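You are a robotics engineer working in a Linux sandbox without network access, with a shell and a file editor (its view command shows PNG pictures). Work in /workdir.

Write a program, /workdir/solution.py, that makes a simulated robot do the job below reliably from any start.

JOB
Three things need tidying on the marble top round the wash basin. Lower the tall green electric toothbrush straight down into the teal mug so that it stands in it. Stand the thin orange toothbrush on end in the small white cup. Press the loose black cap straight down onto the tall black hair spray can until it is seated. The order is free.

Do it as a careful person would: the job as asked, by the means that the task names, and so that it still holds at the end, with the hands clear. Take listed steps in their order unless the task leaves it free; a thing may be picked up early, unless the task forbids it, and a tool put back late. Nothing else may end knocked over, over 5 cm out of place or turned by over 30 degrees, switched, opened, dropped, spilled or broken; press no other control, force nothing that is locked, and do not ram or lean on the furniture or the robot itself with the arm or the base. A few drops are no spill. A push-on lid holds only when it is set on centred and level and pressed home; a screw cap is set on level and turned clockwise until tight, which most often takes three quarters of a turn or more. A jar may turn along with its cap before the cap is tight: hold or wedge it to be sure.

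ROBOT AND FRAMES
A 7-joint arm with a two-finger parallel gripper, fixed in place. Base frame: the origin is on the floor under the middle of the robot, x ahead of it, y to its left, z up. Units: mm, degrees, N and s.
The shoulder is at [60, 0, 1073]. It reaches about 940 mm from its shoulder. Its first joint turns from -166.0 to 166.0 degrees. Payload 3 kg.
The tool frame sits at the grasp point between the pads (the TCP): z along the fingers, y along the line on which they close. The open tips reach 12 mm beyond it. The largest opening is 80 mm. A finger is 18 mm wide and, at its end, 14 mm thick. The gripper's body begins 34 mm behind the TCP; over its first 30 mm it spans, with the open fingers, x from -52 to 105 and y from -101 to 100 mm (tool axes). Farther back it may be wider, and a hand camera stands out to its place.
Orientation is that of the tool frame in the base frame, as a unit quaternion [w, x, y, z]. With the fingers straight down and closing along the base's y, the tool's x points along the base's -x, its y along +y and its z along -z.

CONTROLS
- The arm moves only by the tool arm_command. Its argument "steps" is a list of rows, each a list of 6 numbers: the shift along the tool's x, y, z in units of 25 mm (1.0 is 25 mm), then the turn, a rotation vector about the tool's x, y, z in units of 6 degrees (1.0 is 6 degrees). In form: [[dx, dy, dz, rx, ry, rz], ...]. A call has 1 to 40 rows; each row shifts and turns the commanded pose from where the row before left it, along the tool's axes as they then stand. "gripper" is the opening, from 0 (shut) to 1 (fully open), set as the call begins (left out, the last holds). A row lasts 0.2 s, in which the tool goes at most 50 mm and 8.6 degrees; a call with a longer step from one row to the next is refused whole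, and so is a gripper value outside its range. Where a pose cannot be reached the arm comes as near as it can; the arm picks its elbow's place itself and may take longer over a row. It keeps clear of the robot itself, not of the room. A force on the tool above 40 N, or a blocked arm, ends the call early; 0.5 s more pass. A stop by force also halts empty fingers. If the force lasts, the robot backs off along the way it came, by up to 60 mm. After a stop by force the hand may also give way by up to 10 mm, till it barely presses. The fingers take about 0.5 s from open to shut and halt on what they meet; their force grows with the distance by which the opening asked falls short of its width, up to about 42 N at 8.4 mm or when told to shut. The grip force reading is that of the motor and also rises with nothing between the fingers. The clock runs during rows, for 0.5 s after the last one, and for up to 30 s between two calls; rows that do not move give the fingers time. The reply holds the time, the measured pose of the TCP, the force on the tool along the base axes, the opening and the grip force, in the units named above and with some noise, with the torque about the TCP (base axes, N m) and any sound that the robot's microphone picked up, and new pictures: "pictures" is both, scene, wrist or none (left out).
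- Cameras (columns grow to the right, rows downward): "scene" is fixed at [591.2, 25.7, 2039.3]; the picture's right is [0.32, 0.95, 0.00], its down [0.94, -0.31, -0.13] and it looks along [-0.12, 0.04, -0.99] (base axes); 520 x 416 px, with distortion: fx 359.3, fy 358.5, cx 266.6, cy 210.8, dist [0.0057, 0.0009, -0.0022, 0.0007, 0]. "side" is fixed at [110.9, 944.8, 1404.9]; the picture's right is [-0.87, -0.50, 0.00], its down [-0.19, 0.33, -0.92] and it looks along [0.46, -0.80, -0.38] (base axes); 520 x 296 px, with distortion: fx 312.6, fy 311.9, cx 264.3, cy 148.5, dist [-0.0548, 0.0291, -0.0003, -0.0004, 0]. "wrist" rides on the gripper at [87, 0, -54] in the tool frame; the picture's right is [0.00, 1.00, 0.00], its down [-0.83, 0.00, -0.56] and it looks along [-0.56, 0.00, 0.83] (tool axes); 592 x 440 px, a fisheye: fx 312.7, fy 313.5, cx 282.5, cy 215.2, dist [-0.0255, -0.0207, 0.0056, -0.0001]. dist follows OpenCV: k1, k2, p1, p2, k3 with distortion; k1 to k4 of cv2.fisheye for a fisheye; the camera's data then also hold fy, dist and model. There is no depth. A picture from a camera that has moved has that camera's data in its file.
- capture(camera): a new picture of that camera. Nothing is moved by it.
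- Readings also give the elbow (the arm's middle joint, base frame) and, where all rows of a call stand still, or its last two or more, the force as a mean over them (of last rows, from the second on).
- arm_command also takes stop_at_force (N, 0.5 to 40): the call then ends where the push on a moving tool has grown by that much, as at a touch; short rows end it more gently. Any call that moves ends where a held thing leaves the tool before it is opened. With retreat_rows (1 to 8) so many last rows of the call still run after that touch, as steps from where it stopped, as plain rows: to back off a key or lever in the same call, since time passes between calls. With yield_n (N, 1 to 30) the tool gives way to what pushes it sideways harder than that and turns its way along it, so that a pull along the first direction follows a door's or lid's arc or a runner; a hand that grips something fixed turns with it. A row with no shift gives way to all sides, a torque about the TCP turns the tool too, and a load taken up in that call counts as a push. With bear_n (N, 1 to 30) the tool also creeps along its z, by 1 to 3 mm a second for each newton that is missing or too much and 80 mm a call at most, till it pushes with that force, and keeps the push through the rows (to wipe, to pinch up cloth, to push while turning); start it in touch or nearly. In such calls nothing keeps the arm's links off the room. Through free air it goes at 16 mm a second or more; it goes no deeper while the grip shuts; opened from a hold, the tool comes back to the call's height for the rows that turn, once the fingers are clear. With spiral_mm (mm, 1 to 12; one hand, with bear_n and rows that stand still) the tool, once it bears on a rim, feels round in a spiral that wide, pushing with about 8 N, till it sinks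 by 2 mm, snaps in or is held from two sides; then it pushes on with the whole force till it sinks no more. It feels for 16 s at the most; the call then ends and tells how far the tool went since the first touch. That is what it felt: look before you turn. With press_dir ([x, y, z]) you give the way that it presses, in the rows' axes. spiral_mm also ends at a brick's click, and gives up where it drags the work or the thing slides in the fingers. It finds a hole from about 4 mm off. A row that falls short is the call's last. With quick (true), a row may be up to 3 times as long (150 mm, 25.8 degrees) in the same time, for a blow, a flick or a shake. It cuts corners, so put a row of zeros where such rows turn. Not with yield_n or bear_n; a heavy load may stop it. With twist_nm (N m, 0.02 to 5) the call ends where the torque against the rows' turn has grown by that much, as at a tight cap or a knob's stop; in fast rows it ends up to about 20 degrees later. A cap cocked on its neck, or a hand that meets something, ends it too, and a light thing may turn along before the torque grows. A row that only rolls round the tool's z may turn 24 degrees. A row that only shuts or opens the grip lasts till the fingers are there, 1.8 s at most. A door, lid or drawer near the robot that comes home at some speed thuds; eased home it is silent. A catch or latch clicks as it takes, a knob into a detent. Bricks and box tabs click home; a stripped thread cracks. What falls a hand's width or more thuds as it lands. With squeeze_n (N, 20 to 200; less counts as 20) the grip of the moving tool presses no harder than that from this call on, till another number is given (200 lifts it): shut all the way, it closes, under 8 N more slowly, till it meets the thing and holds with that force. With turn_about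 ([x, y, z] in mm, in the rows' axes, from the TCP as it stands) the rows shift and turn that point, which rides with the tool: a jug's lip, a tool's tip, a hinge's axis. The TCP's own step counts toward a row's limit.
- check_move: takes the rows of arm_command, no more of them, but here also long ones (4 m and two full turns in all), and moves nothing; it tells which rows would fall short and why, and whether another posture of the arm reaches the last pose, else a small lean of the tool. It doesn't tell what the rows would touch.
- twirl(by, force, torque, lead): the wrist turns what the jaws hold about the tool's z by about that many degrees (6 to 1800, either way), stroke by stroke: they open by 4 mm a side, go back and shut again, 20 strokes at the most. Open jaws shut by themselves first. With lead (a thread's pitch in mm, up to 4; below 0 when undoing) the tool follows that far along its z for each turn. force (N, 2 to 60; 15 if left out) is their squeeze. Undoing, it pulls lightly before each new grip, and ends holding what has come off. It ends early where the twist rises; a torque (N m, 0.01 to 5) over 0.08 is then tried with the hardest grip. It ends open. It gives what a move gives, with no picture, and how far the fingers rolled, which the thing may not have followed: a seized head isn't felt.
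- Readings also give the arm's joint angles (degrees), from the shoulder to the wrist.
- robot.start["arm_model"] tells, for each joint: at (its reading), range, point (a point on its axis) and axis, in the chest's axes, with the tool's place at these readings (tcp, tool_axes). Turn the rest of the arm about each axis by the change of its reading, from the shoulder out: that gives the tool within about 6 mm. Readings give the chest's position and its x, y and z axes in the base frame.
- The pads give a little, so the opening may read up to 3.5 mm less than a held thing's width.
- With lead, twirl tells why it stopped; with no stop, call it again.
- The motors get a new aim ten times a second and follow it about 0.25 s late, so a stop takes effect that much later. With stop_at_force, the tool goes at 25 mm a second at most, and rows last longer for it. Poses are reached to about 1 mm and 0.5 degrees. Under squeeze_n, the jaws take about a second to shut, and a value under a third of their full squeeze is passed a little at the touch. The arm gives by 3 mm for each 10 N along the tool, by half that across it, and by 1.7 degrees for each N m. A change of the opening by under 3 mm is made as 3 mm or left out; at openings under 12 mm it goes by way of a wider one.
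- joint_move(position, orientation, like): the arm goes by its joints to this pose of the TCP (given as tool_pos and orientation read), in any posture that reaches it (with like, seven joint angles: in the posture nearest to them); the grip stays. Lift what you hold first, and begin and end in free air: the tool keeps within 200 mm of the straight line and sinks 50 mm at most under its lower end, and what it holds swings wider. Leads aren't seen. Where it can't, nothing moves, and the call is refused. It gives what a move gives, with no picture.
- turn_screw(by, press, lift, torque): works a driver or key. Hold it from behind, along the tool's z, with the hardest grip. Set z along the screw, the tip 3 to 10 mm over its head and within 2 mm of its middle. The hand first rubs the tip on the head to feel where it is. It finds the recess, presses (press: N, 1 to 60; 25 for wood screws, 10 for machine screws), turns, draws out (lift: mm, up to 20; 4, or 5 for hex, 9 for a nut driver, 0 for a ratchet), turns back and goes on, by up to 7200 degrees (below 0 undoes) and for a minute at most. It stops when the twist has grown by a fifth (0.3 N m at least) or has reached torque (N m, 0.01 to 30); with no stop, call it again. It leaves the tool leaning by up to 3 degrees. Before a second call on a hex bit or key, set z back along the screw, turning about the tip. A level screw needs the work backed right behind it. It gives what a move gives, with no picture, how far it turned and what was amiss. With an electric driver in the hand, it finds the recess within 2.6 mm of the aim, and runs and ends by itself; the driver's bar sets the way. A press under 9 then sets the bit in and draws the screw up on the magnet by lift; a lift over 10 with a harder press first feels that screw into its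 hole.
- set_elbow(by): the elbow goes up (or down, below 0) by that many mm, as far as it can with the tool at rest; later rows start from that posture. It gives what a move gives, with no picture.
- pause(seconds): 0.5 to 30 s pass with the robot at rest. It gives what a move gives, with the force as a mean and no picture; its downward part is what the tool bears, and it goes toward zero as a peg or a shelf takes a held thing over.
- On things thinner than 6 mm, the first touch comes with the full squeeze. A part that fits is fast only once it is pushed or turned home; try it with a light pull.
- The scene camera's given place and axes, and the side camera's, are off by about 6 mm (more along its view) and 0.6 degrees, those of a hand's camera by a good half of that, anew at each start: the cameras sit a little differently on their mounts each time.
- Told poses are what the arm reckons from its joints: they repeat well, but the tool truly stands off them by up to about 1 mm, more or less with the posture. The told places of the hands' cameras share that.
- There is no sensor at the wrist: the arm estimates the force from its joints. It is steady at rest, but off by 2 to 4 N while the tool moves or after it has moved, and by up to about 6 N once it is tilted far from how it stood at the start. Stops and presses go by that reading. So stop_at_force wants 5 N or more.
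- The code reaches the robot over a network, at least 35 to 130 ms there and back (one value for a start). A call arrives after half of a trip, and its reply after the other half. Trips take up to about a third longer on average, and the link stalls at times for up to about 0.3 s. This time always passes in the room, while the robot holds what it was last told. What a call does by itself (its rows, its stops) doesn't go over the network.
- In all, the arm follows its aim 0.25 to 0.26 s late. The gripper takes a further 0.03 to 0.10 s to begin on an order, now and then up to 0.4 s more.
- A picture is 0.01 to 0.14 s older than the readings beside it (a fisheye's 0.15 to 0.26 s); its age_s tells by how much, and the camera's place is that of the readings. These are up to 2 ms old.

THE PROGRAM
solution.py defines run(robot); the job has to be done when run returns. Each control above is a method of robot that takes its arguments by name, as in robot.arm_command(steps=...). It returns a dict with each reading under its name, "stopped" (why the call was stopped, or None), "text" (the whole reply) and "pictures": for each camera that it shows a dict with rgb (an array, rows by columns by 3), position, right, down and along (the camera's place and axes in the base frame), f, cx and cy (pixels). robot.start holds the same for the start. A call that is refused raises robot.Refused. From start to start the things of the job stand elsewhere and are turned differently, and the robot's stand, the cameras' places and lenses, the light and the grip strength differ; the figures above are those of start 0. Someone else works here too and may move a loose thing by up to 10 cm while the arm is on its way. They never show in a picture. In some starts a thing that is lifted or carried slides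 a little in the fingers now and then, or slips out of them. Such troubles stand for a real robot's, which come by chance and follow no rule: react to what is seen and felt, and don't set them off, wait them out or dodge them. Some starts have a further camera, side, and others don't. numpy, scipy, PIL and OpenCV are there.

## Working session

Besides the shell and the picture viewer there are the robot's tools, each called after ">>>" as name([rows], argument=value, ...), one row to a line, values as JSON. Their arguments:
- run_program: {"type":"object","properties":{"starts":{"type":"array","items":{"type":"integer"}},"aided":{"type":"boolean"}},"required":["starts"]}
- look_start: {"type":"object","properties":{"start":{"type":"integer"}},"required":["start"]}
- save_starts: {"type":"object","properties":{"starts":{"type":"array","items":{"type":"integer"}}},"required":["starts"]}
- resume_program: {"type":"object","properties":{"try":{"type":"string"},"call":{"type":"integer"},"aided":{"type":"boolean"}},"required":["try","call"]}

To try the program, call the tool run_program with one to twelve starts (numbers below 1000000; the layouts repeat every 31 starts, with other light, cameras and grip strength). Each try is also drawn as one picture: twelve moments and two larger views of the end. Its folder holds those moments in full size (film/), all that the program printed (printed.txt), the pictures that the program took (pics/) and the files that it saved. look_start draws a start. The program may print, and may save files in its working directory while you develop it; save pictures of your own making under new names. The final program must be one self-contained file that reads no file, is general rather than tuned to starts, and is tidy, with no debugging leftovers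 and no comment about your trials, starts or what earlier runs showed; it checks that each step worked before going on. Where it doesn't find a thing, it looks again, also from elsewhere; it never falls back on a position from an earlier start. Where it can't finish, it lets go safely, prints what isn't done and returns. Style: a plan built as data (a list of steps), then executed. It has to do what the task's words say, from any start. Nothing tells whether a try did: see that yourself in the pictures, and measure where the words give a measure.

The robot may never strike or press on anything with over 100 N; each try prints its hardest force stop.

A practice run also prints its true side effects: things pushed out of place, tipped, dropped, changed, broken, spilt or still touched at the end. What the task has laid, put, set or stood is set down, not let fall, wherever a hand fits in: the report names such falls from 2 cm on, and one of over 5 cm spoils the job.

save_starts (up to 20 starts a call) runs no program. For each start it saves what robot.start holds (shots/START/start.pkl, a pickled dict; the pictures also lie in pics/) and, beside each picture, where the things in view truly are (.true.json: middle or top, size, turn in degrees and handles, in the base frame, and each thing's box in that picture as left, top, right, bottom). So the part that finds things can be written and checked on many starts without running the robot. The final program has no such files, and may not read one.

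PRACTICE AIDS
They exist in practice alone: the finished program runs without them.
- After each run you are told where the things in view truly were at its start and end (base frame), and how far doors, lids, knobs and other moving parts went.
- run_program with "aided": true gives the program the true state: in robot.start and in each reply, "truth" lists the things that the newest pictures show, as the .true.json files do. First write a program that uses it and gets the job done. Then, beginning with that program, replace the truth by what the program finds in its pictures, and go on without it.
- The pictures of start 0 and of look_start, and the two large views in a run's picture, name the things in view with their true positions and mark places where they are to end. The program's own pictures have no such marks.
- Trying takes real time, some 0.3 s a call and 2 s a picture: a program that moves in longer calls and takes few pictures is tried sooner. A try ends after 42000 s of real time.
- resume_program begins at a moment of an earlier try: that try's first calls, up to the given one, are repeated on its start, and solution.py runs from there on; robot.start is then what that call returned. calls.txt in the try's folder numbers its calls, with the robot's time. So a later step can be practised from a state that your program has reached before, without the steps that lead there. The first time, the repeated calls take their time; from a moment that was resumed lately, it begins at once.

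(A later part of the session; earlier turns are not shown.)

```bash
cd /workdir && cat src/30_vision.py src/35_tracker.py
```

```text
# ---------------------------------------------------------------- finding things by their outlines

Edge = namedtuple("Edge", "points normals weights part")


def outline(model, feet, axes, camera):
    """The edges that a model shows to a camera, for a batch of places. Points that crowd together weigh less."""
    feet, axes = feet[:, None], axes[:, None]
    level = np.sum((camera - feet) * axes, -1)
    radial = camera - feet - level[..., None] * axes
    near = unit(radial)
    sideways = np.cross(axes, near)
    arc, lying = np.linspace(-0.85, 0.85, 7), abs(axes[..., 2]).mean() < 0.7
    for part in (part for part in model.parts if part.lying in (None, lying)):
        slope = (part.r1 - part.r0) / max(part.h1 - part.h0, 1)
        graze = np.arccos(np.clip((part.r0 + slope * (level - part.h0)) / np.linalg.norm(radial, axis=-1), -1, 1))
        front, back = arc * graze, np.pi + arc * (np.pi - graze)
        count = max(int((part.h1 - part.h0) / 12), 3)
        along = np.tile(part.h0 + (np.arange(count) + 0.5) / count * (part.h1 - part.h0), 2)
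        curves = {"S": (along, graze * np.repeat([-1, 1], count)),
                  "F": (part.h0, np.where(level > part.h0, front, back)),
                  "T": (part.h1, np.where(level > part.h1, back, front)),
                  "f": (part.h0, front / 2), "t": (part.h1, front / 2),
                  "R": (part.h1, np.linspace(0, 2 * np.pi, 16, endpoint=False) + 0 * graze)}
        for kind in part.edges:
            height, angle = np.reshape(curves[kind][0], (-1, 1)), curves[kind][1][..., None]
            spoke = np.cos(angle) * near + np.sin(angle) * sideways
            points = feet + part.proud * near + height * axes + (part.r0 + slope * (height - part.h0)) * spoke
            normals = np.cross(axes + slope * spoke if kind == "S" else np.cross(axes, spoke), unit(points - camera))
            spread = np.minimum(np.ptp(angle, axis=1), 1) * (np.linalg.norm(normals, axis=-1) if kind == "S" else 1)
            middle = feet + part.proud * near + axes * (part.h0 + part.h1) / 2 + part.r0 * spoke * (kind in "ft")
            normals = unit(normals) * np.sign(np.sum(normals * (points - middle), -1, keepdims=True))
            yield Edge(points, normals, np.broadcast_to(ramp(spread, 0.1, 0.45), points.shape[:2]), part)


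def cover(view, things, grow=2.0):
    """For each pixel, the distance to the nearest of the things that shows there."""
    image = np.full(view.hidden.shape, 1e4, np.float32)
    pieces = [ring for thing in things + ([view.load] if view.load else []) for ring in thing.rings(grow)]
    for distance, k in sorted(((np.linalg.norm(p - view.pos, axis=1).min(), k) for k, p in enumerate(pieces)), reverse=True):
        view.paint(image, pieces[k], float(distance))
    return image


def uncovered(view, covers, points):
    return view.read(covers, points, order=0) > np.linalg.norm(points - view.pos, axis=-1)


class Sight:
    """Some views in which to find one thing, with the other things that may hide it."""

    def __init__(self, views, model, others):
        self.model, self.views = model, [(view, cover(view, others)) for view in views]
        # Where less than so many outlines' worth shows, the score is cut in proportion.
        self.least = 0.35 if len(views) == 1 else 1.0

    def colour(self, cue, points):
        """How strongly a colour shows at some points, on the mean."""
        values = np.concatenate([view.read(view.cue(cue), points) for view, _ in self.views])
        return np.nansum(values) / max(np.isfinite(values).sum(), 1)

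    def girth(self, thing, h0, h1):
        """For each view, how wide the thing's colour shows between two heights; NaN where these are hidden."""
        line, widths = thing.at(np.linspace(h0, h1, 8)), []
        for view, covers in self.views:
            across = unit(np.cross(thing.axis, line - view.pos))[:, None] * np.arange(-11, 12)[:, None]
            width = view.read(view.cue(self.model.parts[0].cue), line[:, None] + across).sum(1)
            shown = np.isfinite(width) & uncovered(view, covers, line)
            widths.append(width[shown].mean() if shown.sum() > 3 else np.nan)
        return np.array(widths)

    def contrast(self, feet, axes, width):
        """For a batch of places: the mean step in colour across the outline, and how many outlines' worth shows."""
        total, seen, count = 0.0, 0.0, 0
        for view, covers in self.views:
            for edge in outline(self.model, feet, axes, view.pos):
                reach = np.maximum(width, 2 * view.pixel_size(edge.points))[..., None]
                part, cue = edge.part, view.cue(edge.part.cue)
                outer = edge.points + edge.normals * (np.minimum(reach, 1.8) if part.cue == "hollow" else reach)
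                inner = edge.points - edge.normals * np.minimum(reach, (part.r0 + part.r1) / 2)
                step = view.read(cue, inner) - view.read(cue, outer)
                shown = edge.weights * (np.isfinite(step) & uncovered(view, covers, edge.points))
                total += (shown * np.clip(np.nan_to_num(step), -0.3, 0.6)).sum(1) / 0.6
                seen, count = seen + shown.sum(1), count + shown.shape[1]
        whole = count / len(self.views)
        return total / np.maximum(seen, whole * self.least), seen / whole

    def judge(self, thing):
        score, shown = self.contrast(thing.foot[None], thing.axis[None], 2.0)
        return float(score[0]), float(shown[0])

    def edges(self, thing, reach):
        """The edges found near the outline: model points, normals, offsets along these, and weights.

        Blur makes a part look thicker or thinner; the last result holds each part's effect on the offsets.
        """
        found, steps = [], np.linspace(-1, 1, 29)
        for view, covers in self.views:
            for edge in outline(self.model, thing.foot[None], thing.axis[None], view.pos):
                points, normals = edge.points[0], edge.normals[0]
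                pixel = view.pixel_size(points)
                offsets = np.outer(np.maximum(reach, 3 * pixel) + 1.5 * pixel, steps)
                values = view.read(view.cue(edge.part.cue), points[:, None] + normals[:, None] * offsets[..., None])
                fall = np.nan_to_num(values[:, :-4] - values[:, 4:], nan=-1.0)
                rows, k = np.arange(len(points)), (fall * (1 - 0.5 * steps[2:-2] ** 2))[:, 1:-1].argmax(1) + 1
                before, peak, after = fall[rows, k - 1], fall[rows, k], fall[rows, k + 1]
                offset = offsets[rows, k + 2] + np.clip(vertex(before, peak, after), -1, 1) * (offsets[:, 1] - offsets[:, 0])
                good = (peak > 0.06) & (np.minimum(before, after) > -0.5) & uncovered(view, covers, points)
                weight = np.sqrt(edge.weights[0] * np.clip(peak / 0.3, 0, 1)) / (pixel + 0.3)
                blur = np.outer(pixel + 0.3, [part is edge.part for part in self.model.parts])
                found.append(np.column_stack([points, normals, offset, weight, blur])[good])
        found = np.vstack(found)
        return found[:, :3], found[:, 3:6], found[:, 6], found[:, 7], found[:, 8:]

    def fit(self, thing, freedom, reach=8.0):
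        """The thing moved, within its freedom, until its outline lies on the edges."""
        start, moved = thing, np.zeros(6)
        pivot = start.at(self.model.height / 2)
        shifts, turns = np.diag(freedom.shift), np.diag(np.radians(freedom.turn))
        for reach in (reach, reach / 2, reach / 4, 1.5):
            points, normals, offsets, weights, blur = self.edges(thing, reach)
            rows = np.hstack([normals @ shifts, np.cross(points - pivot, normals) @ turns, 0.4 * blur]) * weights[:, None]
            wanted, prior = offsets * weights, np.append(moved, np.zeros(blur.shape[1]))
            step, scale = 0 * prior, np.maximum(reach * weights / 2, 1.0)
            for narrowing in (2.0, 1.0, 0.7, 0.5, 0.5):
                trust = 1 / (1 + ((wanted - rows @ step) / (scale * narrowing + 0.3)) ** 2)
                step = np.linalg.solve((rows.T * trust) @ rows + np.eye(len(step)), rows.T @ (trust * wanted) - prior)
            moved += step[:6]
            rot = turn(np.degrees(turns @ moved[3:]))
            thing = replace(start, foot=pivot + shifts @ moved[:3] + rot @ (start.foot - pivot), axis=rot @ start.axis)
        return thing

    def search(self, feet, axes, freedom, width=5.0):
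        """The best fit among a batch of places, with its score."""
        part = self.model.parts[0]
        core = feet[:, None] + axes[:, None] * np.linspace(part.h0, self.model.core, 6)[1:, None]
        colour = sum(np.nan_to_num(view.read(view.cue(part.cue), core), nan=0.2).mean(1) for view, _ in self.views)
        likely = np.argsort(-colour)[:2500]
        scores, _ = self.contrast(feet[likely], axes[likely], width)
        results, tried = [], []
        for k in likely[np.argsort(-scores)[:150]]:
            guess = Thing(self.model, feet[k], axes[k])
            if len(tried) < 5 and all(guess.offset(other) > 15 for other in tried):
                tried.append(guess)
                thing = self.fit(guess, freedom)
                results.append((thing, self.judge(thing)[0]))
        return max(results, key=lambda result: result[1])


# How far a fit may shift a thing along the base axes, and turn it about them.
Freedom = namedtuple("Freedom", "shift turn")
STANDING = Freedom((10, 10, 0), (0, 0, 0))
LYING = Freedom((10, 10, 0), (0, 0, 8))
LOOSE = Freedom((10, 10, 10), (8, 8, 8))
IN_VESSEL = Freedom((4, 4, 1), (4, 4, 0))
# ---------------------------------------------------------------- keeping track of what is where

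# Where each of the loose things belongs: in or on what, and with its foot how high above the foot of that.
SEATS = {ELECTRIC: (MUG, VESSEL_FLOOR), BRUSH: (CUP, VESSEL_FLOOR), CAP: (CAN, CAP_SEAT)}
NEEDED = (MUG, ELECTRIC, CUP, BRUSH, CAN, CAP)
BYSTANDERS = (SOAP, GEL, SHAMPOO, ROSE)
# The score from which an outline counts as found.
FOUND = {MUG: 0.6, ELECTRIC: 0.5, CUP: 0.5, BRUSH: 0.5, CAN: 0.35, CAP: 0.6,
         SOAP: 0.3, GEL: 0.3, SHAMPOO: 0.4, ROSE: 0.4}
Area = namedtuple("Area", "middle radius")
EVERYWHERE = Area(0, np.inf)


class Tracker:
    """The places of the things that are not in the hand, each with the views that show it there."""

    def __init__(self, vanity):
        self.vanity, self.things, self.evidence = vanity, {}, {}
        self.doubted, self.delivered = set(), set()

    def knows(self, model):
        return model in self.things and model not in self.doubted

    def sight(self, model, views):
        return Sight(views, model, [thing for thing in self.things.values() if thing.model is not model])

    def goal(self, model):
        target, height = SEATS[model]
        return Thing(model, self.things[target].at(height), UP)

    def free_spots(self, model, spots, area):
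        keep = np.linalg.norm((spots - area.middle)[:, :2], axis=1) < area.radius
        for other in self.things.values():
            if other.model is not model and other.tilt < 10 and other.foot[2] < COUNTER + 2:
                keep &= np.linalg.norm((spots - other.foot)[:, :2], axis=1) > other.model.bulk[0][2]
        return spots[keep]

    def lying(self, model, views, area):
        """Places of a thing that lies on the marble or in the basin, about the spots that show its colour."""
        def resting(points):
            height = COUNTER + self.vanity.surface(self.vanity.local(points)) + model.rest_height
            return np.column_stack([points[:, :2], height])

        spots = resting(self.free_spots(model, self.vanity.spots(5, basin_too=True), area))
        colour = sum(np.nan_to_num(view.read(view.cue(model.parts[0].cue), spots)) for view in views)
        spot, angle, share = box(np.argsort(-colour)[:120], np.arange(0, 360, 6.0), (0.2, 0.5, 0.8)).T
        core = model.core * heading(angle)
        feet = resting(spots[spot.astype(int)] - share[:, None] * core)
        ends = resting(feet + core)
        return feet, unit(ends - feet)

    def in_vessel(self, model):
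        """Places of a thing in its vessel, upright or leaning."""
        vessel = SEATS[model][0]
        play = vessel.bulk[0][2] - 4 - model.bulk[0][2]
        shifts = play * np.vstack([[0, 0, 0], heading(np.arange(0, 360, 30.0)), heading(np.arange(0, 360, 60.0)) / 2])
        feet, mouths = np.repeat(shifts, len(shifts), 0), np.tile(shifts, (len(shifts), 1))
        return self.goal(model).foot + 0.8 * feet, unit(mouths - 0.8 * feet + vessel.height * UP)

    def candidates(self, model, views, area):
        """Batches of places where a thing may be, each with its freedom and a handicap for being unusual."""
        spots = self.free_spots(model, self.vanity.spots(6), area)
        yield spots, np.tile(UP, (len(spots), 1)), STANDING, 0.1 if model is BRUSH else 0.0
        if model in SEATS:
            feet, axes = self.lying(model, views, area)
            flat = np.isclose(feet[:, 2], COUNTER + model.rest_height) & np.isclose(axes[:, 2], 0)
            handicap = 0.0 if model is BRUSH else 0.1
            yield feet[flat], axes[flat], LYING, handicap
            yield feet[~flat], axes[~flat], LOOSE, handicap + 0.08
        if model is CAP:
            spots = self.free_spots(model, self.vanity.spots(6, basin_too=True), area)
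            spots = spots[self.vanity.marble_margin(self.vanity.local(spots)) < 20]
            yield spots - np.outer(self.vanity.height(spots), UP), np.tile(UP, (len(spots), 1)), LOOSE, 0.15

    def best_place(self, model, views, area=EVERYWHERE):
        sight, best = self.sight(model, views), (None, -1.0, None)
        for feet, axes, freedom, handicap in self.candidates(model, views, area):
            if len(feet):
                thing, score = sight.search(feet, axes, freedom)
                if score - handicap > best[1]:
                    best = thing, score - handicap, freedom
        thing, score, freedom = best
        return thing and right_way_round(sight, thing, freedom), score, freedom

    def in_seat(self, model, views):
        """The thing's best place in or on what it belongs to, with a score that allows for its being half hidden."""
        if model not in SEATS or SEATS[model][0] not in self.things:
            return None, 0.0, None
        sight = self.sight(model, views)
        if model is CAP:
            return self.goal(CAP), sight.colour("black", self.things[CAN].at(np.array([184.0, 190, 196]))), IN_VESSEL
        sight.least = 0.35
        thing, score = sight.search(*self.in_vessel(model), IN_VESSEL)
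        return thing, score + 0.15, IN_VESSEL

    def find(self, model, views):
        """Looks for a thing all over the vanity and in its seat, there first if it was put there."""
        self.things.pop(model, None)
        self.doubted.discard(model)
        for search in (self.in_seat, self.best_place)[::1 if model in self.delivered else -1]:
            thing, score, freedom = search(model, views)
            if score > FOUND[model]:
                self.things[model], self.evidence[model] = thing, (views, freedom)
                self.delivered = self.delivered | {model} if freedom is IN_VESSEL else self.delivered - {model}
                return True
        return False

    def follow(self, model, view, closely):
        """Brings a thing's place up to date with a new view. False if it is no longer there."""
        thing, (views, freedom), sight = self.things[model], self.evidence[model], self.sight(model, [view])
        middle, (stay, shown) = thing.at(model.core / 2), sight.judge(thing)
        if shown < (0.35 if closely else 0.7):
            return not (closely and self.shows_elsewhere(sight, thing))
        score = max(stay, sight.judge(sight.fit(thing, freedom, 4))[0])
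        if not closely:
            return score > 0.2 * FOUND[model]
        if score < 0.4 * FOUND[model] or thing.is_lying and has_slid(sight, thing):
            return False
        # From very near, the hand's shadow runs into the cap's outline.
        if model is not CAP or np.linalg.norm(view.pos - middle) > 150:
            if model is CAP and stay < 0.85 and shown > 0.7:
                # From afar, a cap on its side looks much like one that stands.
                thing, _, freedom = self.best_place(CAP, [view], Area(middle, 30))
            views = views[-3:] + [view]
            sight = self.sight(model, views)
            self.things[model] = right_way_round(sight, sight.fit(thing, freedom, 4), freedom)
            self.evidence[model] = views, freedom
        return True

    def shows_elsewhere(self, sight, thing):
        """Whether a thing whose own place is hidden shows plainly at another one nearby."""
        model, views = thing.model, [view for view, _ in sight.views]
        other, score, _ = self.best_place(model, views, Area(thing.at(model.core / 2), 150))
        return score > FOUND[model] + 0.15 and other.offset(thing) > 12 and sight.judge(other)[1] > 0.5

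    def is_seated(self, model):
        return self.knows(model) and self.knows(SEATS[model][0]) and model in self.delivered


def has_slid(sight, thing):
    """A lying thing that was moved along its length still fills part of its old outline, but fits better farther on."""
    steps = box(np.arange(-100, 101, 10), np.arange(-12, 13, 2), [0])
    feet = thing.foot + steps @ [thing.axis, np.cross(UP, thing.axis), UP]
    scores, _ = sight.contrast(feet, np.tile(thing.axis, (len(feet), 1)), 2.0)
    return scores.max() > scores[np.abs(steps[:, 0]) <= 10].max() + 0.22


def brush_merit(sight, brush):
    """The toothbrush is broad at the handle and narrow at the neck."""
    taper = np.clip(sight.girth(brush, 20, 60) - sight.girth(brush, 124, 148), -4, 4)
    return sight.judge(brush)[0] + 0.08 * np.nansum(taper) / max(np.isfinite(taper).sum(), 1)


def cap_merit(sight, cap):
    """The cap's open end is far darker than its shut one."""
    merit, disc = 0.0, 12 * heading(np.arange(0, 360, 30.0)) @ turn_between(UP, cap.axis).T
    for view, covers in sight.views:
        facing = unit(view.pos - cap.at(CAP.height / 2)) @ cap.axis
        end = cap.at(CAP.height * (facing > 0)) + disc
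        light = view.read(view.cue("light"), end)[uncovered(view, covers, end)]
        if np.isfinite(light).sum() > 6:
            merit += np.sign(facing) * ramp(abs(facing), 0.15, 0.5) * np.clip(np.nanmedian(light) + 2.15, -0.5, 0.5)
    return merit


def right_way_round(sight, thing, freedom):
    """Toothbrush and cap show much the same outline end for end."""
    if thing.model is CAP:
        return thing if cap_merit(sight, thing) >= 0 else Thing(CAP, thing.at(CAP.height), -thing.axis)
    if thing.model is BRUSH and thing.is_lying:
        turned = [sight.fit(Thing(BRUSH, thing.at(length), -thing.axis), freedom) for length in (145, 160, 180, 200)]
        return max([thing] + turned, key=lambda brush: brush_merit(sight, brush))
    return thing


class Hold:
    """A thing in the fingers: its place in the tool frame, and how it looked there when it was gripped."""
    TOLERANCE = {ELECTRIC: 0.2, BRUSH: 0.33, CAP: 0.15}

    def __init__(self, thing, view, opening):
        held = thing.seen_from(view.tool)
        self.thing = replace(held, foot=held.foot * [1, 0, 1], axis=unit(held.axis * [1, 0, 1]))
        self.model, self.opening, self.cue = thing.model, opening, thing.model.parts[0].cue
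        coloured = ((cover(view, [thing], grow=-1) < 1e3) & (view.cue(self.cue) > 0.6)).astype(np.uint8)
        self.pixels = cv2.morphologyEx(coloured, cv2.MORPH_OPEN, np.ones((9, 9))) > 0

    def lost_share(self, view):
        return np.sum(view.cue(self.cue)[self.pixels] < 0.25) / max(self.pixels.sum(), 500)

    def has_shifted(self, view, opening):
        thinner = self.model is not CAP and abs(opening - self.opening) > 1.5
        return thinner or self.lost_share(view) > self.TOLERANCE[self.model]
```

```bash
cd /workdir && cat src/40_chain.py src/45_space.py src/60_arm.py
```

```text
# ---------------------------------------------------------------- kinematics

class Chain:
    """The arm's joints as told by the robot; every method works on a batch of postures."""

    def __init__(self, start):
        model = start["arm_model"]
        axes, origin = np.array(start["chest axes"], float), np.array(start["chest position"], float)
        self.rest = np.array(model["at"], float)
        self.low, self.high = np.array(model["range"], float).T
        self.points = np.array(model["point"]) @ axes + origin
        self.axes = unit(np.array(model["axis"]) @ axes)
        self.tcp = np.array(model["tcp"]) @ axes + origin
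        self.tool = Rotation.from_matrix((np.array(model["tool_axes"]) @ axes).T).as_matrix()
        self.shoulder = self.points[0]

    def forward(self, q):
        """Tool place and axes, and a point and the direction of every joint's axis."""
        rot, shift = np.tile(np.eye(3), (len(q), 1, 1)), np.zeros((len(q), 3))
        points, axes = np.empty((len(q), 7, 3)), np.empty((len(q), 7, 3))
        for i, (point, axis) in enumerate(zip(self.points, self.axes)):
            points[:, i], axes[:, i] = rot @ point + shift, rot @ axis
            k, a = np.cross(np.eye(3), axis), np.radians(q[:, i] - self.rest[i])[:, None, None]
            rot = rot @ (np.eye(3) + np.sin(a) * k + (1 - np.cos(a)) * (k @ k))
            shift = points[:, i] - rot @ point
        return rot @ self.tcp + shift, rot @ self.tool, points, axes

    def pose(self, q):
        pos, rot, _, _ = self.forward(q[None])
        return Pose(pos[0], rot[0])

    def strain(self, q):
        """0 for a joint in mid range, 1 at its end, signed."""
        return (2 * q - self.low - self.high) / (self.high - self.low)

    def solve(self, pos, rot, q, rounds, ease):
        """Postures near q that reach the poses; the first rounds also raise the elbow and ease the joints."""
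        for k in range(rounds):
            at, axes_at, points, axes = self.forward(q)
            error = np.hstack([(pos - at) / 300, np.radians(turn_vector(rot @ axes_at.transpose(0, 2, 1)))])
            jac = np.concatenate([np.cross(axes, at[:, None] - points) / 300, axes], 2)
            pull = np.zeros_like(q)
            if k < ease:
                rise = np.cross(axes, points[:, 3:4] - points)[..., 2] * (np.arange(7) < 3) / 300
                pull = 0.3 * rise - 0.25 * self.strain(q) ** 5
            rest = error - np.einsum("nji,nj->ni", jac, pull)
            gain = np.linalg.solve(jac.transpose(0, 2, 1) @ jac + 1e-3 * np.eye(6), rest[..., None])
            step = pull + (jac @ gain)[..., 0]
            step *= 0.4 / np.maximum(np.abs(step).max(1, keepdims=True), 0.4)
            q = np.clip(q + np.degrees(step), self.low + 3, self.high - 3)
        return q, np.linalg.norm(error, axis=1) * 300 < 1.0

    def seeds(self, pos):
        """Elbow-up postures towards a place, with the wrist turned every which way."""
        azimuth = bearing(pos - self.shoulder)
        return np.array([[azimuth, 15, 0, 100, roll, 35, spin] for roll in (-110, 0, 110) for spin in (-150, -45, 60)])
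# ---------------------------------------------------------------- free space

def balls(x, y, z, radius, counts, margin):
    """Spheres (x, y, z, radius) that stand for a box with a margin round it."""
    centres = box(*(np.linspace(low + radius, high - radius, n) for (low, high), n in zip((x, y, z), counts)))
    return np.column_stack([centres, np.full(len(centres), radius + margin)])


def finger_balls(opening):
    w = opening / 2
    shank = np.array([[0, w + 10, -15, 11], [0, w + 14, -23, 12], [0, w + 17, -30, 12]])
    finger = np.vstack([balls((-9, 9), (w, w + 14), (-9, 12), 2, (3, 2, 3), 0), shank])
    return np.vstack([finger, finger * [1, -1, 1, 1]])


BODY_BALLS = np.vstack([
    balls((-20, 20), (-102, 102), (-62, -34), 9, (3, 12, 2), 3), balls((-30, 30), (-102, 102), (-106, -56), 16, (2, 8, 2), 4),
    balls((-52, -26), (-17, 17), (-88, -42), 8, (2, 2, 3), 3),
    [[x, y, z, 11] for x, z in ((97, -56), (107, -70), (98, -76), (89, -62)) for y in (-7, 7)],
    [[x, 0, z, 12] for x, z in ((45, -88), (60, -83), (75, -77))],
    [[0, 0, z, 52] for z in (-135, -165, -195, -220)], [[0, -72, -142, 32], [0, -50, -142, 32]]])


def hand_balls(opening):
    return np.vstack([finger_balls(opening), BODY_BALLS])


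def thing_balls(thing):
    rows = []
    for h0, h1, r in thing.model.bulk:
        inset = min(r, (h1 - h0) / 2)
        rows += [[*thing.at(h), r] for h in np.linspace(h0 + inset, h1 - inset, int((h1 - h0) / max(r, 10)) + 1)]
    return np.array(rows)


def carried(spheres, pos, rot):
    """Spheres of the tool frame in a batch of tool poses."""
    centres = pos[:, None] + spheres[:, :3] @ rot.transpose(0, 2, 1)
    return np.concatenate([centres, np.broadcast_to(spheres[:, 3:], (len(pos), len(spheres), 1))], -1)


def link_balls(points, axes):
    """Spheres round the elbow, forearm and wrist, from the joints' points and axes."""
    wrist, back, side = points[:, 5], -axes[:, 4], axes[:, 5]
    centres = [(points[:, 3], 90), (wrist, 64), (wrist + 70 * side, 58), ((wrist + points[:, 6]) / 2 - 50 * axes[:, 6], 62)]
    centres += [(wrist + back * d + 70 * side, 50) for d in (70, 140)] + [(wrist + back * d, 70) for d in (210, 280, 350)]
    return np.stack([np.column_stack([c, np.full(len(c), r)]) for c, r in centres], 1)


def corner_distance(a, b):
    """Distance from the region where both a and b are below zero."""
    return np.hypot(np.maximum(a, 0), np.maximum(b, 0)) + np.minimum(np.maximum(a, b), 0)


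def thing_distance(points, thing):
    along = (points - thing.foot) @ thing.axis
    radial = np.sqrt(np.maximum(np.sum((points - thing.foot) ** 2, -1) - along ** 2, 0))
    return np.min([corner_distance(radial - r, np.abs(along - (h0 + h1) / 2) - (h1 - h0) / 2)
                   for h0, h1, r in thing.model.bulk], 0)


class Space:
    """The vanity, the walls round it, the robot's own column and some things to keep clear of."""

    def __init__(self, vanity, shoulder, things):
        self.vanity, self.shoulder, self.things = vanity, shoulder, list(things)

    def headroom(self, spheres):
        """For a batch of sets of spheres: the least height over the counter and the bowl."""
        p = self.vanity.local(spheres[..., :3])
        floor = np.minimum(self.vanity.surface(p), 0)
        return (corner_distance(p[..., 2] - floor, -self.vanity.edge_margin(p)) - spheres[..., 3]).min(-1)

    def clearance(self, spheres, own=False):
        """For a batch of sets of spheres: the least distance from all else. Spheres of the arm's own links say so."""
        points, p = spheres[..., :3], self.vanity.local(spheres[..., :3])
        x, y, z = np.moveaxis(p, -1, 0)
        ring = np.maximum(ellipse_distance(p[..., :2], RIM), -ellipse_distance(p[..., :2] - BOWL_MIDDLE, BOWL))
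        tap = np.linalg.norm(np.maximum(np.abs(p - TAP_MIDDLE) - TAP_HALF, 0), axis=-1)
        gaps = [corner_distance(ring, np.abs(z) - RIM_HEIGHT), tap - 5,
                np.where(z > 105, MIRROR_FRAME, BACK_EDGE) - x, SIDE_WALLS - np.abs(y)]
        if not own:
            column = np.linalg.norm((points - self.shoulder)[..., :2], axis=-1)
            gaps.append(corner_distance(column - 150, points[..., 2] - self.shoulder[2] - 150))
        low, high = points.min((0, 1), initial=1e6) - 150, points.max((0, 1), initial=-1e6) + 150
        gaps += [thing_distance(points, thing) - 3 for thing in self.things
                 if np.all((low < thing.at(thing.model.height / 2) + 60) & (thing.at(thing.model.height / 2) - 60 < high))]
        return (np.min(gaps, 0) - spheres[..., 3]).min(-1)

    def room(self, spheres, own=False):
        return np.minimum(self.headroom(spheres), self.clearance(spheres, own))
# ---------------------------------------------------------------- driving the arm

STILL = [0.0] * 6


class Arm:
    """The robot's controls in terms of poses. Rows count from the commanded pose, which is kept as the aim."""

    def __init__(self, robot):
        self.robot, self.chain, self.eye, self.snapped = robot, Chain(robot.start), Eye(), False
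        self.note(robot.start)

    def note(self, reply, aim=None):
        w, x, y, z = reply["orientation"]
        self.pose = Pose(np.array(reply["tool_pos"], float), Rotation.from_quat([x, y, z, w]).as_matrix())
        self.q, self.opening = np.array(reply["joint angles"], float), float(reply["grip_width"])
        self.force, self.stopped = np.array(reply["ft_force"], float), reply.get("stopped")
        self.snapped = self.snapped or "snap" in str(reply.get("heard"))
        self.aim = self.pose if aim is None or self.stopped else aim
        return reply

    def rows(self, target, step):
        distance, angle = self.aim.gap(target)
        count = int(min(max(distance / step, angle / 5) + 1, 36))
        poses = [self.aim.towards(target, k / count) for k in range(count + 1)]
        return [[*map(float, (b.pos - a.pos) @ a.rot / 25), *map(float, turn_vector(a.rot.T @ b.rot) / 6)]
                for a, b in zip(poses, poses[1:])]

    def glide(self, target, step=15.0, pressing=False, **options):
        """Straight to the target. True if it got there, False if a touch or anything else ended the move."""
        self.note(self.robot.arm_command(steps=self.rows(target, step) + [STILL], **options), target)
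        if not pressing and self.pose.gap(target)[0] > 3:
            self.aim = self.pose
            return False
        return not self.stopped

    def swing(self, path, stride=45.0):
        """Along a path of postures, in joint moves short enough to keep to it."""
        for end in path:
            start = self.q
            count = int(np.abs(end - start).max() / stride) + 1
            for k in range(1, count + 1):
                q = start + (end - start) * k / count
                pose = self.chain.pose(q)
                x, y, z, w = map(float, Rotation.from_matrix(pose.rot).as_quat())
                try:
                    reply = self.robot.joint_move(position=pose.pos.tolist(), orientation=[w, x, y, z], like=q.tolist())
                except self.robot.Refused as refusal:
                    if stride < 10:
                        raise Trouble(f"a joint move was refused ({refusal})") from refusal
                    self.swing([q], stride / 3)
                    continue
                self.note(reply)
                if self.stopped:
                    raise Trouble(f"the arm was stopped on its way ({self.stopped})")

    def grip(self, opening, **options):
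        self.note(self.robot.arm_command(steps=[STILL] * 5, gripper=min(opening / 80, 1.0), **options), self.aim)

    def look(self):
        reply = self.note(self.robot.arm_command(steps=[STILL] * 2, pictures="wrist"), self.aim)
        return View(self.eye, reply["pictures"]["wrist"], self.pose, self.opening)
```

```bash
cd /workdir && cat src/50_planner.py
```

```text
# ---------------------------------------------------------------- choosing grasps and routes

# How a thing may be held: stations along its axis and slants (angle of the fingers to its axis, whether the
# camera is on the side of its top), each with a penalty; finger openings; the squeeze for it upright and lying;
# the widths that a good grip reads; how far it can slide down in the fingers without falling out; and where a
# fingertip may press on it as it lies.
Holds = namedtuple("Holds", "stations slants openings squeezes widths sag presses")
HOLDS = {
    ELECTRIC: Holds({122: 0, 75: 4, 45: 5},
                    {(80, True): 0, (90, True): 0.5, (105, True): 2, (120, True): 2.5, (135, True): 3,
                     (45, False): 3, (55, False): 2.5, (75, False): 2.5, (90, False): 3, (108, False): 3},
                    (64, 48, 38), (22, 200), (20, 32), 65, (65, 40, 15, 130)),
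    BRUSH: Holds({108: 0, 95: 0.2, 120: 0.4, 82: 1, 55: 5, 30: 6},
                 {(70, True): 0, (80, True): 0, (90, True): 0.3, (105, True): 1, (120, True): 2, (135, True): 3,
                  (50, False): 2.5, (70, False): 2, (90, False): 2, (108, False): 2.5},
                 (32, 21), (200, 200), (5, 17), 40, (80, 55, 105, 30, 10, 130, 170)),
    CAP: Holds({25: 0, 15: 4},
               {(22, False): 0, (12, False): 0.3, (28, False): 0.4, (0, False): 0.6, (40, False): 2, (60, False): 3,
                (80, False): 4, (15, True): 2.5, (40, True): 2.5, (65, True): 3, (90, True): 3,
                (118, False): 4, (135, False): 5, (160, False): 5, (150, True): 4, (180, True): 5},
               (78, 64), (20, 20), (34, 50), 15, (20,)),
}
STANDOFF, LIFT, RETREAT = 90.0, 70.0, 70.0
# What it costs to set a thing down and take it anew.
DETOUR = 12.0

# A pose of the hand at its work, the posture that reaches it, the fingers' opening there and what it costs.
Option = namedtuple("Option", "pose q opening cost")


def stacked(poses):
    return np.array([pose.pos for pose in poses]), np.array([pose.rot for pose in poses])


def sweeps_of(poses, rise, back):
    """For each pose, the shifts that lead straight up from it and back along the fingers."""
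    return np.array([[rise * UP, -back * pose.rot[:, 2]] for pose in poses])


def setting(hold, goal, like):
    """The pose that puts a held thing at the goal, with the hand turned as nearly as can be like the given axes."""
    rot = turn_between(like @ hold.axis, goal.axis) @ like
    return Pose(goal.foot - rot @ hold.foot, rot)


def tightness(clearance):
    return np.where(clearance < 0, np.inf, 3 * np.exp(-np.maximum(clearance, 0) / 7))


def spread(points, apart, count):
    """The first so many of some points that lie well apart from each other."""
    chosen = []
    for point in points:
        if len(chosen) < count and all(np.linalg.norm(point - other) > apart for other in chosen):
            chosen.append(point)
    return chosen


class Planner:
    def __init__(self, chain, vanity, things):
        self.chain, self.vanity, self.things = chain, vanity, things

    def space(self, without=()):
        return Space(self.vanity, self.chain.shoulder, [t for m, t in self.things.items() if m not in without])

    def posture_cost(self, q, space):
        _, _, points, axes = self.chain.forward(q)
        links = space.room(link_balls(points, axes), own=True)
        folded = ramp(q[:, 5], 125, 155) + ramp(points[:, 3, 2], 1200, 1050)
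        return 3 * np.sum(self.chain.strain(q) ** 10, 1) + 3 * folded + tightness(links / 2)

    def reach(self, poses, sweeps, space, near):
        """For each pose the best posture that also follows its sweep (shifts from the pose), and its cost."""
        pos, rot = stacked(poses)
        seeds = np.vstack([near, self.chain.seeds(pos.mean(0))])
        pos, rot, sweeps = (np.repeat(a, len(seeds), 0) for a in (pos, rot, sweeps))
        q, good = self.chain.solve(pos, rot, np.tile(seeds, (len(poses), 1)), 36, 26)
        cost = np.where(good, self.posture_cost(q, space) + np.abs(q - near).max(1) / 250, np.inf)
        for shifts in sweeps.transpose(1, 0, 2):
            moved, good = self.chain.solve(pos + shifts, rot, q, 5, 0)
            good &= np.abs(moved - q).max(1) < 45
            cost += np.where(good, self.posture_cost(moved, space) / 3, np.inf)
        best = cost.reshape(len(poses), -1).argmin(1) + len(seeds) * np.arange(len(poses))
        return q[best], cost[best]

    @staticmethod
    def hand_cost(poses, opening, shifts, space):
        """How tight the room is for the hand in each pose and on the ways that lead from it."""
        pos, rot = stacked(poses)
        spheres = carried(hand_balls(opening), pos, rot)
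        gap = np.where(space.headroom(spheres) < 0, -1.0, space.clearance(spheres))
        for shift, share in itertools.product(shifts.transpose(1, 0, 2), (0.15, 0.35, 0.6, 0.8, 1.0)):
            free = np.flatnonzero(gap >= 0)
            if len(free):
                moved = carried(hand_balls(opening), pos[free] + share * shift[free], rot[free])
                gap[free] = np.minimum(gap[free], space.clearance(moved))
        return tightness(gap)

    def options(self, poses, sweeps, openings, space, near, penalty=0.0):
        """The poses that hand and arm can take and sweep from, the cheapest first."""
        costs = np.array([self.hand_cost(poses, w, sweeps, space) + 0.4 * k for k, w in enumerate(openings)])
        cost = costs.min(0) + penalty
        away = np.array([pose.rot[:2, 2] @ unit((pose.pos - self.chain.shoulder)[:2]) for pose in poses])
        chosen = [k for k in np.argsort(cost - away)[:14] if np.isfinite(cost[k])]
        if not chosen:
            return []
        q, strain = self.reach([poses[k] for k in chosen], sweeps[chosen], space, near)
        found = [Option(poses[k], q[i], openings[costs[:, k].argmin()], cost[k] + strain[i]) for i, k in enumerate(chosen)]
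        return sorted((option for option in found if np.isfinite(option.cost)), key=lambda option: option.cost)

    def off_the_ground(self, poses, opening):
        """Grasps raised until the fingertips are free; the cost is endless where they then miss the thing's middle."""
        pos, rot = stacked(poses)
        fingers = carried(finger_balls(opening), pos, rot)
        rises = np.maximum(1.5 - np.min(self.vanity.height(fingers[..., :3]) - fingers[..., 3], 1), 0)
        depths = np.abs(rot[:, 2]) @ [9, 0, 12] - rises
        return [pose.shifted(rise * UP) for pose, rise in zip(poses, rises)], tightness(5 * (depths - 1))

    @staticmethod
    def grasps(thing):
        """For each hold, the least penalised first: its penalty and the poses round the thing that take it."""
        holds, frame = HOLDS[thing.model], turn_between(UP, thing.axis)
        if thing.is_lying:
            rolls = bearing(-UP @ frame) + np.array([0, -9, 9]) * (1 if thing.model is BRUSH else 2)
        else:
            rolls = np.arange(0, 360, 12.0)
        for penalty, station, slant in sorted((a + b, s, slant) for s, a in holds.stations.items()
                                              for slant, b in holds.slants.items()):
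            poses = [Pose(thing.at(station), frame @ hand_turn(roll, *slant)) for roll in rolls]
            if np.all(thing_distance(BODY_BALLS[:, :3], thing.seen_from(poses[0])) > BODY_BALLS[:, 3]):
                yield penalty, poses

    def places(self, hold, goal, hover, near):
        """Options for bringing a held thing down to the goal from so high above it."""
        level = turn_between(hold.axis, goal.axis)
        poses = [setting(hold, goal, turn(goal.axis * roll) @ level) for roll in np.arange(0, 360, 10.0)]
        space = self.space(without=[hold.model] + ([CAN] if goal.foot[2] > COUNTER + 100 else []))
        return self.options(poses, sweeps_of(poses, hover, RETREAT), HOLDS[hold.model].openings, space, near)

    def transfer(self, thing, goal, hover, near, limit=18.0):
        """The cheapest pick from which the thing can be brought to the goal, with the cost of both, or None."""
        best, space, openings = None, self.space(without=[thing.model]), HOLDS[thing.model].openings
        for penalty, poses in self.grasps(thing):
            if penalty + 1.5 > limit:
                break
            poses, shallow = self.off_the_ground(poses, openings[0])
            picks = self.options(poses, sweeps_of(poses, LIFT, STANDOFF), openings, space, near, penalty + shallow)
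            if picks and picks[0].cost + 0.5 < limit:
                places = self.places(thing.seen_from(picks[0].pose), goal, hover, picks[0].q)
                for pick, place in itertools.product(picks[:5], places[:5]):
                    cost = pick.cost + place.cost + np.abs(pick.q - place.q).max() / 200
                    if cost < limit:
                        limit, best = cost, pick._replace(cost=cost)
        return best

    def rests(self, thing):
        """Places on the open marble for setting a thing down, upright ones first."""
        model, space, spots = thing.model, self.space(without=[thing.model]), self.vanity.spots(15)
        spots = spots[self.vanity.marble_margin(self.vanity.local(spots)) > 35]
        room = space.clearance(np.pad(spots + 120 * UP, ((0, 0), (0, 1)))[:, None])
        spots = spread(spots[np.argsort(np.linalg.norm(spots - thing.foot, axis=1) / 15 - np.minimum(room, 130))], 70, 4)
        for axis in (UP, *heading(self.vanity.yaw + np.arange(0, 360, 45.0)), -UP):
            height = model.height / 2 if axis[2] else model.rest_height
            for spot in spots if axis[2] == 0 or model is CAP or model is ELECTRIC and axis[2] > 0 else ():
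                rest = Thing(model, spot + (height + 3) * UP - axis * model.height / 2, axis)
                ends = self.vanity.local(rest.at(np.array([0.2, 0.8]) * model.height))
                if space.clearance(thing_balls(rest)[None])[0] > 8 and self.vanity.edge_margin(ends).min() > 15:
                    yield rest

    def restage(self, thing, goal, hover, near):
        """A pick, if there is one, and the place on the marble from where the thing is then better to take."""
        for rest in self.rests(thing):
            pick = self.transfer(thing, rest, LIFT, near)
            if pick and (thing.foot[2] < COUNTER if rest.tilt > 135 else self.transfer(rest, goal, hover, near, 12)):
                return pick._replace(cost=DETOUR + pick.cost / 4), rest
        return None, None

    def slides(self, thing):
        """Shifts that are open to a thing where it lies and give the hand room, the likeliest first."""
        space, model, middle = self.space(without=[thing.model]), thing.model, thing.at(thing.model.height / 2)
        shifts = box(*[np.arange(-286, 287, 13.0)] * 2, [0])
        if thing.is_lying and model is not BRUSH:
            # Anything round rolls from under the fingers, except along its length.
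            shifts = np.outer(np.arange(-286, 287, 13.0), thing.axis)
        shifts[:, 2] += self.vanity.height(middle) - self.vanity.height(middle + shifts)
        line = thing.at(np.linspace(0.15, 0.8, 5) * model.height)
        shifts = shifts[self.vanity.edge_margin(self.vanity.local(line + shifts[:, None])).min(1) > 10]
        body = thing_balls(thing)[None]
        least, lowest = min(space.clearance(body)[0] - 0.5, 4), min(space.headroom(body)[0], 0) - 6
        for share in np.linspace(0.1, 1, 10):
            moved = body + np.pad(share * shifts, ((0, 0), (0, 1)))[:, None]
            level = np.abs(self.vanity.height(middle + share * shifts) - self.vanity.height(middle)) < 4
            shifts = shifts[level & (space.clearance(moved) > least) & (space.headroom(moved) > lowest)]
        cost, opening = np.full(len(shifts), np.inf), HOLDS[model].openings[0]
        grasps = [(penalty, pose) for penalty, poses in self.grasps(thing) for pose in poses[::3]]
        for penalty, pose in grasps[:16] if len(shifts) else ():
            moved, shallow = self.off_the_ground([pose.shifted(shift) for shift in shifts], opening)
            tight = self.hand_cost(moved, opening, sweeps_of(moved, LIFT, STANDOFF), space)
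            cost = np.minimum(cost, penalty + shallow + tight)
        order = np.argsort(cost + np.linalg.norm(shifts, axis=1) / 200)
        return spread(shifts[order[np.isfinite(cost[order])]], 30, 12)

    def press(self, points, shift, space, near):
        """The best option, or None, for setting the shut fingertips on one of some points and sliding them so far."""
        ways = box((0, 12, 24, 36, 50), np.arange(0, 360, 20), np.arange(0, 360, 30))
        ways = ways[(ways[:, 0] > 0) | (ways[:, 2] == 0)]
        rots = [hand_turn(azimuth, tilt, False) @ turn(spin * UP) for tilt, azimuth, spin in ways]
        slopes = np.array([rot[2] for rot in rots]).round(3)
        corners, penalty = -np.sign(slopes) * [9, 14, 12], np.abs(slopes) @ [1, 4, 0]
        sweeps = np.array([[STANDOFF * UP, shift, shift + STANDOFF * UP]] * len(rots))
        for point in points:
            poses = [Pose(point - rot @ corner, rot) for rot, corner in zip(rots, corners)]
            for option in self.options(poses, sweeps, (0,), space, near, penalty):
                return option
        return None

    def drag(self, thing, goal, hover, near, limit):
        """A fingertip's press on a thing and the shift after which it can be taken well, or at least moved, or None."""
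        best, space, model = None, self.space(without=[thing.model]), thing.model
        if not thing.is_lying and (model is not CAP or thing.tilt > 90):
            return None
        rise = model.rest_height if thing.is_lying else model.height / 2
        points = thing.at(np.array(HOLDS[model].presses)) + rise * UP
        for shift in self.slides(thing):
            fare = 2 + np.linalg.norm(shift) / 200
            press = fare + 1.5 < limit and self.press(points, shift, space, near)
            if press:
                fare += press.cost / 2
                after = self.transfer(thing.shifted(shift), goal, hover, near, limit - fare)
                if not after and fare + DETOUR < limit:
                    after, _ = self.restage(thing.shifted(shift), goal, hover, near)
                if after and fare + after.cost < limit:
                    limit, best = fare + after.cost, (press, shift)
        return best

    def vantages(self, hover, q, hold):
        """Poses that have a straight free way to the hover, the nearest first."""
        space, spheres = self.space(), np.vstack([hand_balls(30), thing_balls(hold)])
        back, side = -unit(hover.rot[:, 2] * [1, 1, 0]), hover.rot[:, 1]
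        shifts = box((25, 50, 75, 100, 130, 160), (0, 45, -45, 75, -75, 105, -105), (5, 45)) @ [back, side, UP]
        for shift in sorted(shifts, key=np.linalg.norm):
            pos = hover.pos + np.linspace(0.15, 1, 6)[:, None] * shift
            if space.room(carried(spheres, pos, np.tile(hover.rot, (6, 1, 1)))).min() > 5:
                moved, good = self.chain.solve(pos, hover.rot[None], np.tile(q, (6, 1)), 12, 0)
                if good.all() and np.isfinite(self.posture_cost(moved, space)).all():
                    yield hover.shifted(shift)

    def route(self, start, end, hand, load=None):
        """Postures that lead from start to end through free air, for a hand given as spheres and what it holds."""
        space, hub = self.space(), self.vanity.world([-110, 0, 360])

        def clearances(q):
            pos, rot, points, axes = self.chain.forward(q)
            gaps = [space.room(carried(hand, pos, rot)), space.room(link_balls(points, axes), own=True)]
            if load:
                spheres = carried(thing_balls(load), pos, rot)
                gaps += [space.room(spheres - [0, 0, sag, 0]) for sag in (0, HOLDS[load.model].sag)]
            return np.array(gaps).T

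        def raised(q, ease):
            pose = self.chain.pose(q)
            pos = np.array([pose.pos + rise * UP + share * (hub - pose.pos) for rise, share in shifts])
            return self.chain.solve(pos, pose.rot[None], np.tile(q, (len(pos), 1)), 12 + ease, ease)[0]

        def passable(a, b, margin):
            q = a + np.linspace(0, 1, int(np.abs(b - a).max() / 2) + 2)[:, None] * (b - a)
            leeway = [gaps - 2 + 0.7 * np.abs(q - at).max(1, keepdims=True) for at, gaps in zip(nodes, at_ends)]
            return np.all(clearances(q) > np.minimum(np.min(leeway, 0), margin))

        shifts = [(60, 0), (130, 0), (240, 0), (0, 0.3), (70, 0.4), (140, 0.4), (30, 0.8), (100, 1)]
        nodes = np.vstack([raised(q, ease) for q in (start, end, (start + end) / 2) for ease in (0, 12)])
        nodes = np.vstack([start, end, nodes[np.abs(nodes[:, 2]) < max(abs(start[2]), abs(end[2]), 90) + 15]])
        at_ends, dice = clearances(nodes[:2]), np.random.default_rng(0)
        for margin in (25, 12, 12, 8):
            steps = np.abs(nodes[:, None] - nodes)
            lengths, sound = steps.max(-1) + steps.sum(-1) / 5 + 10, set()
            for _ in range(120):
                distance, before = dijkstra(lengths, indices=1, return_predecessors=True)
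                if not np.isfinite(distance[0]):
                    break
                path = [0]
                while path[-1] != 1:
                    path.append(before[path[-1]])
                for a, b in zip(path, path[1:]):
                    if (a, b) not in sound and not passable(nodes[a], nodes[b], margin):
                        lengths[a, b] = lengths[b, a] = np.inf
                        break
                    sound.add((a, b))
                else:
                    return nodes[path[1:]]
            others = np.clip(nodes + dice.normal(0, 15, nodes.shape), self.chain.low + 5, self.chain.high - 5)
            nodes = np.vstack([nodes, others[np.argsort(-clearances(others).min(1))[:8]]])
        raise Trouble("no free way for the arm")
```

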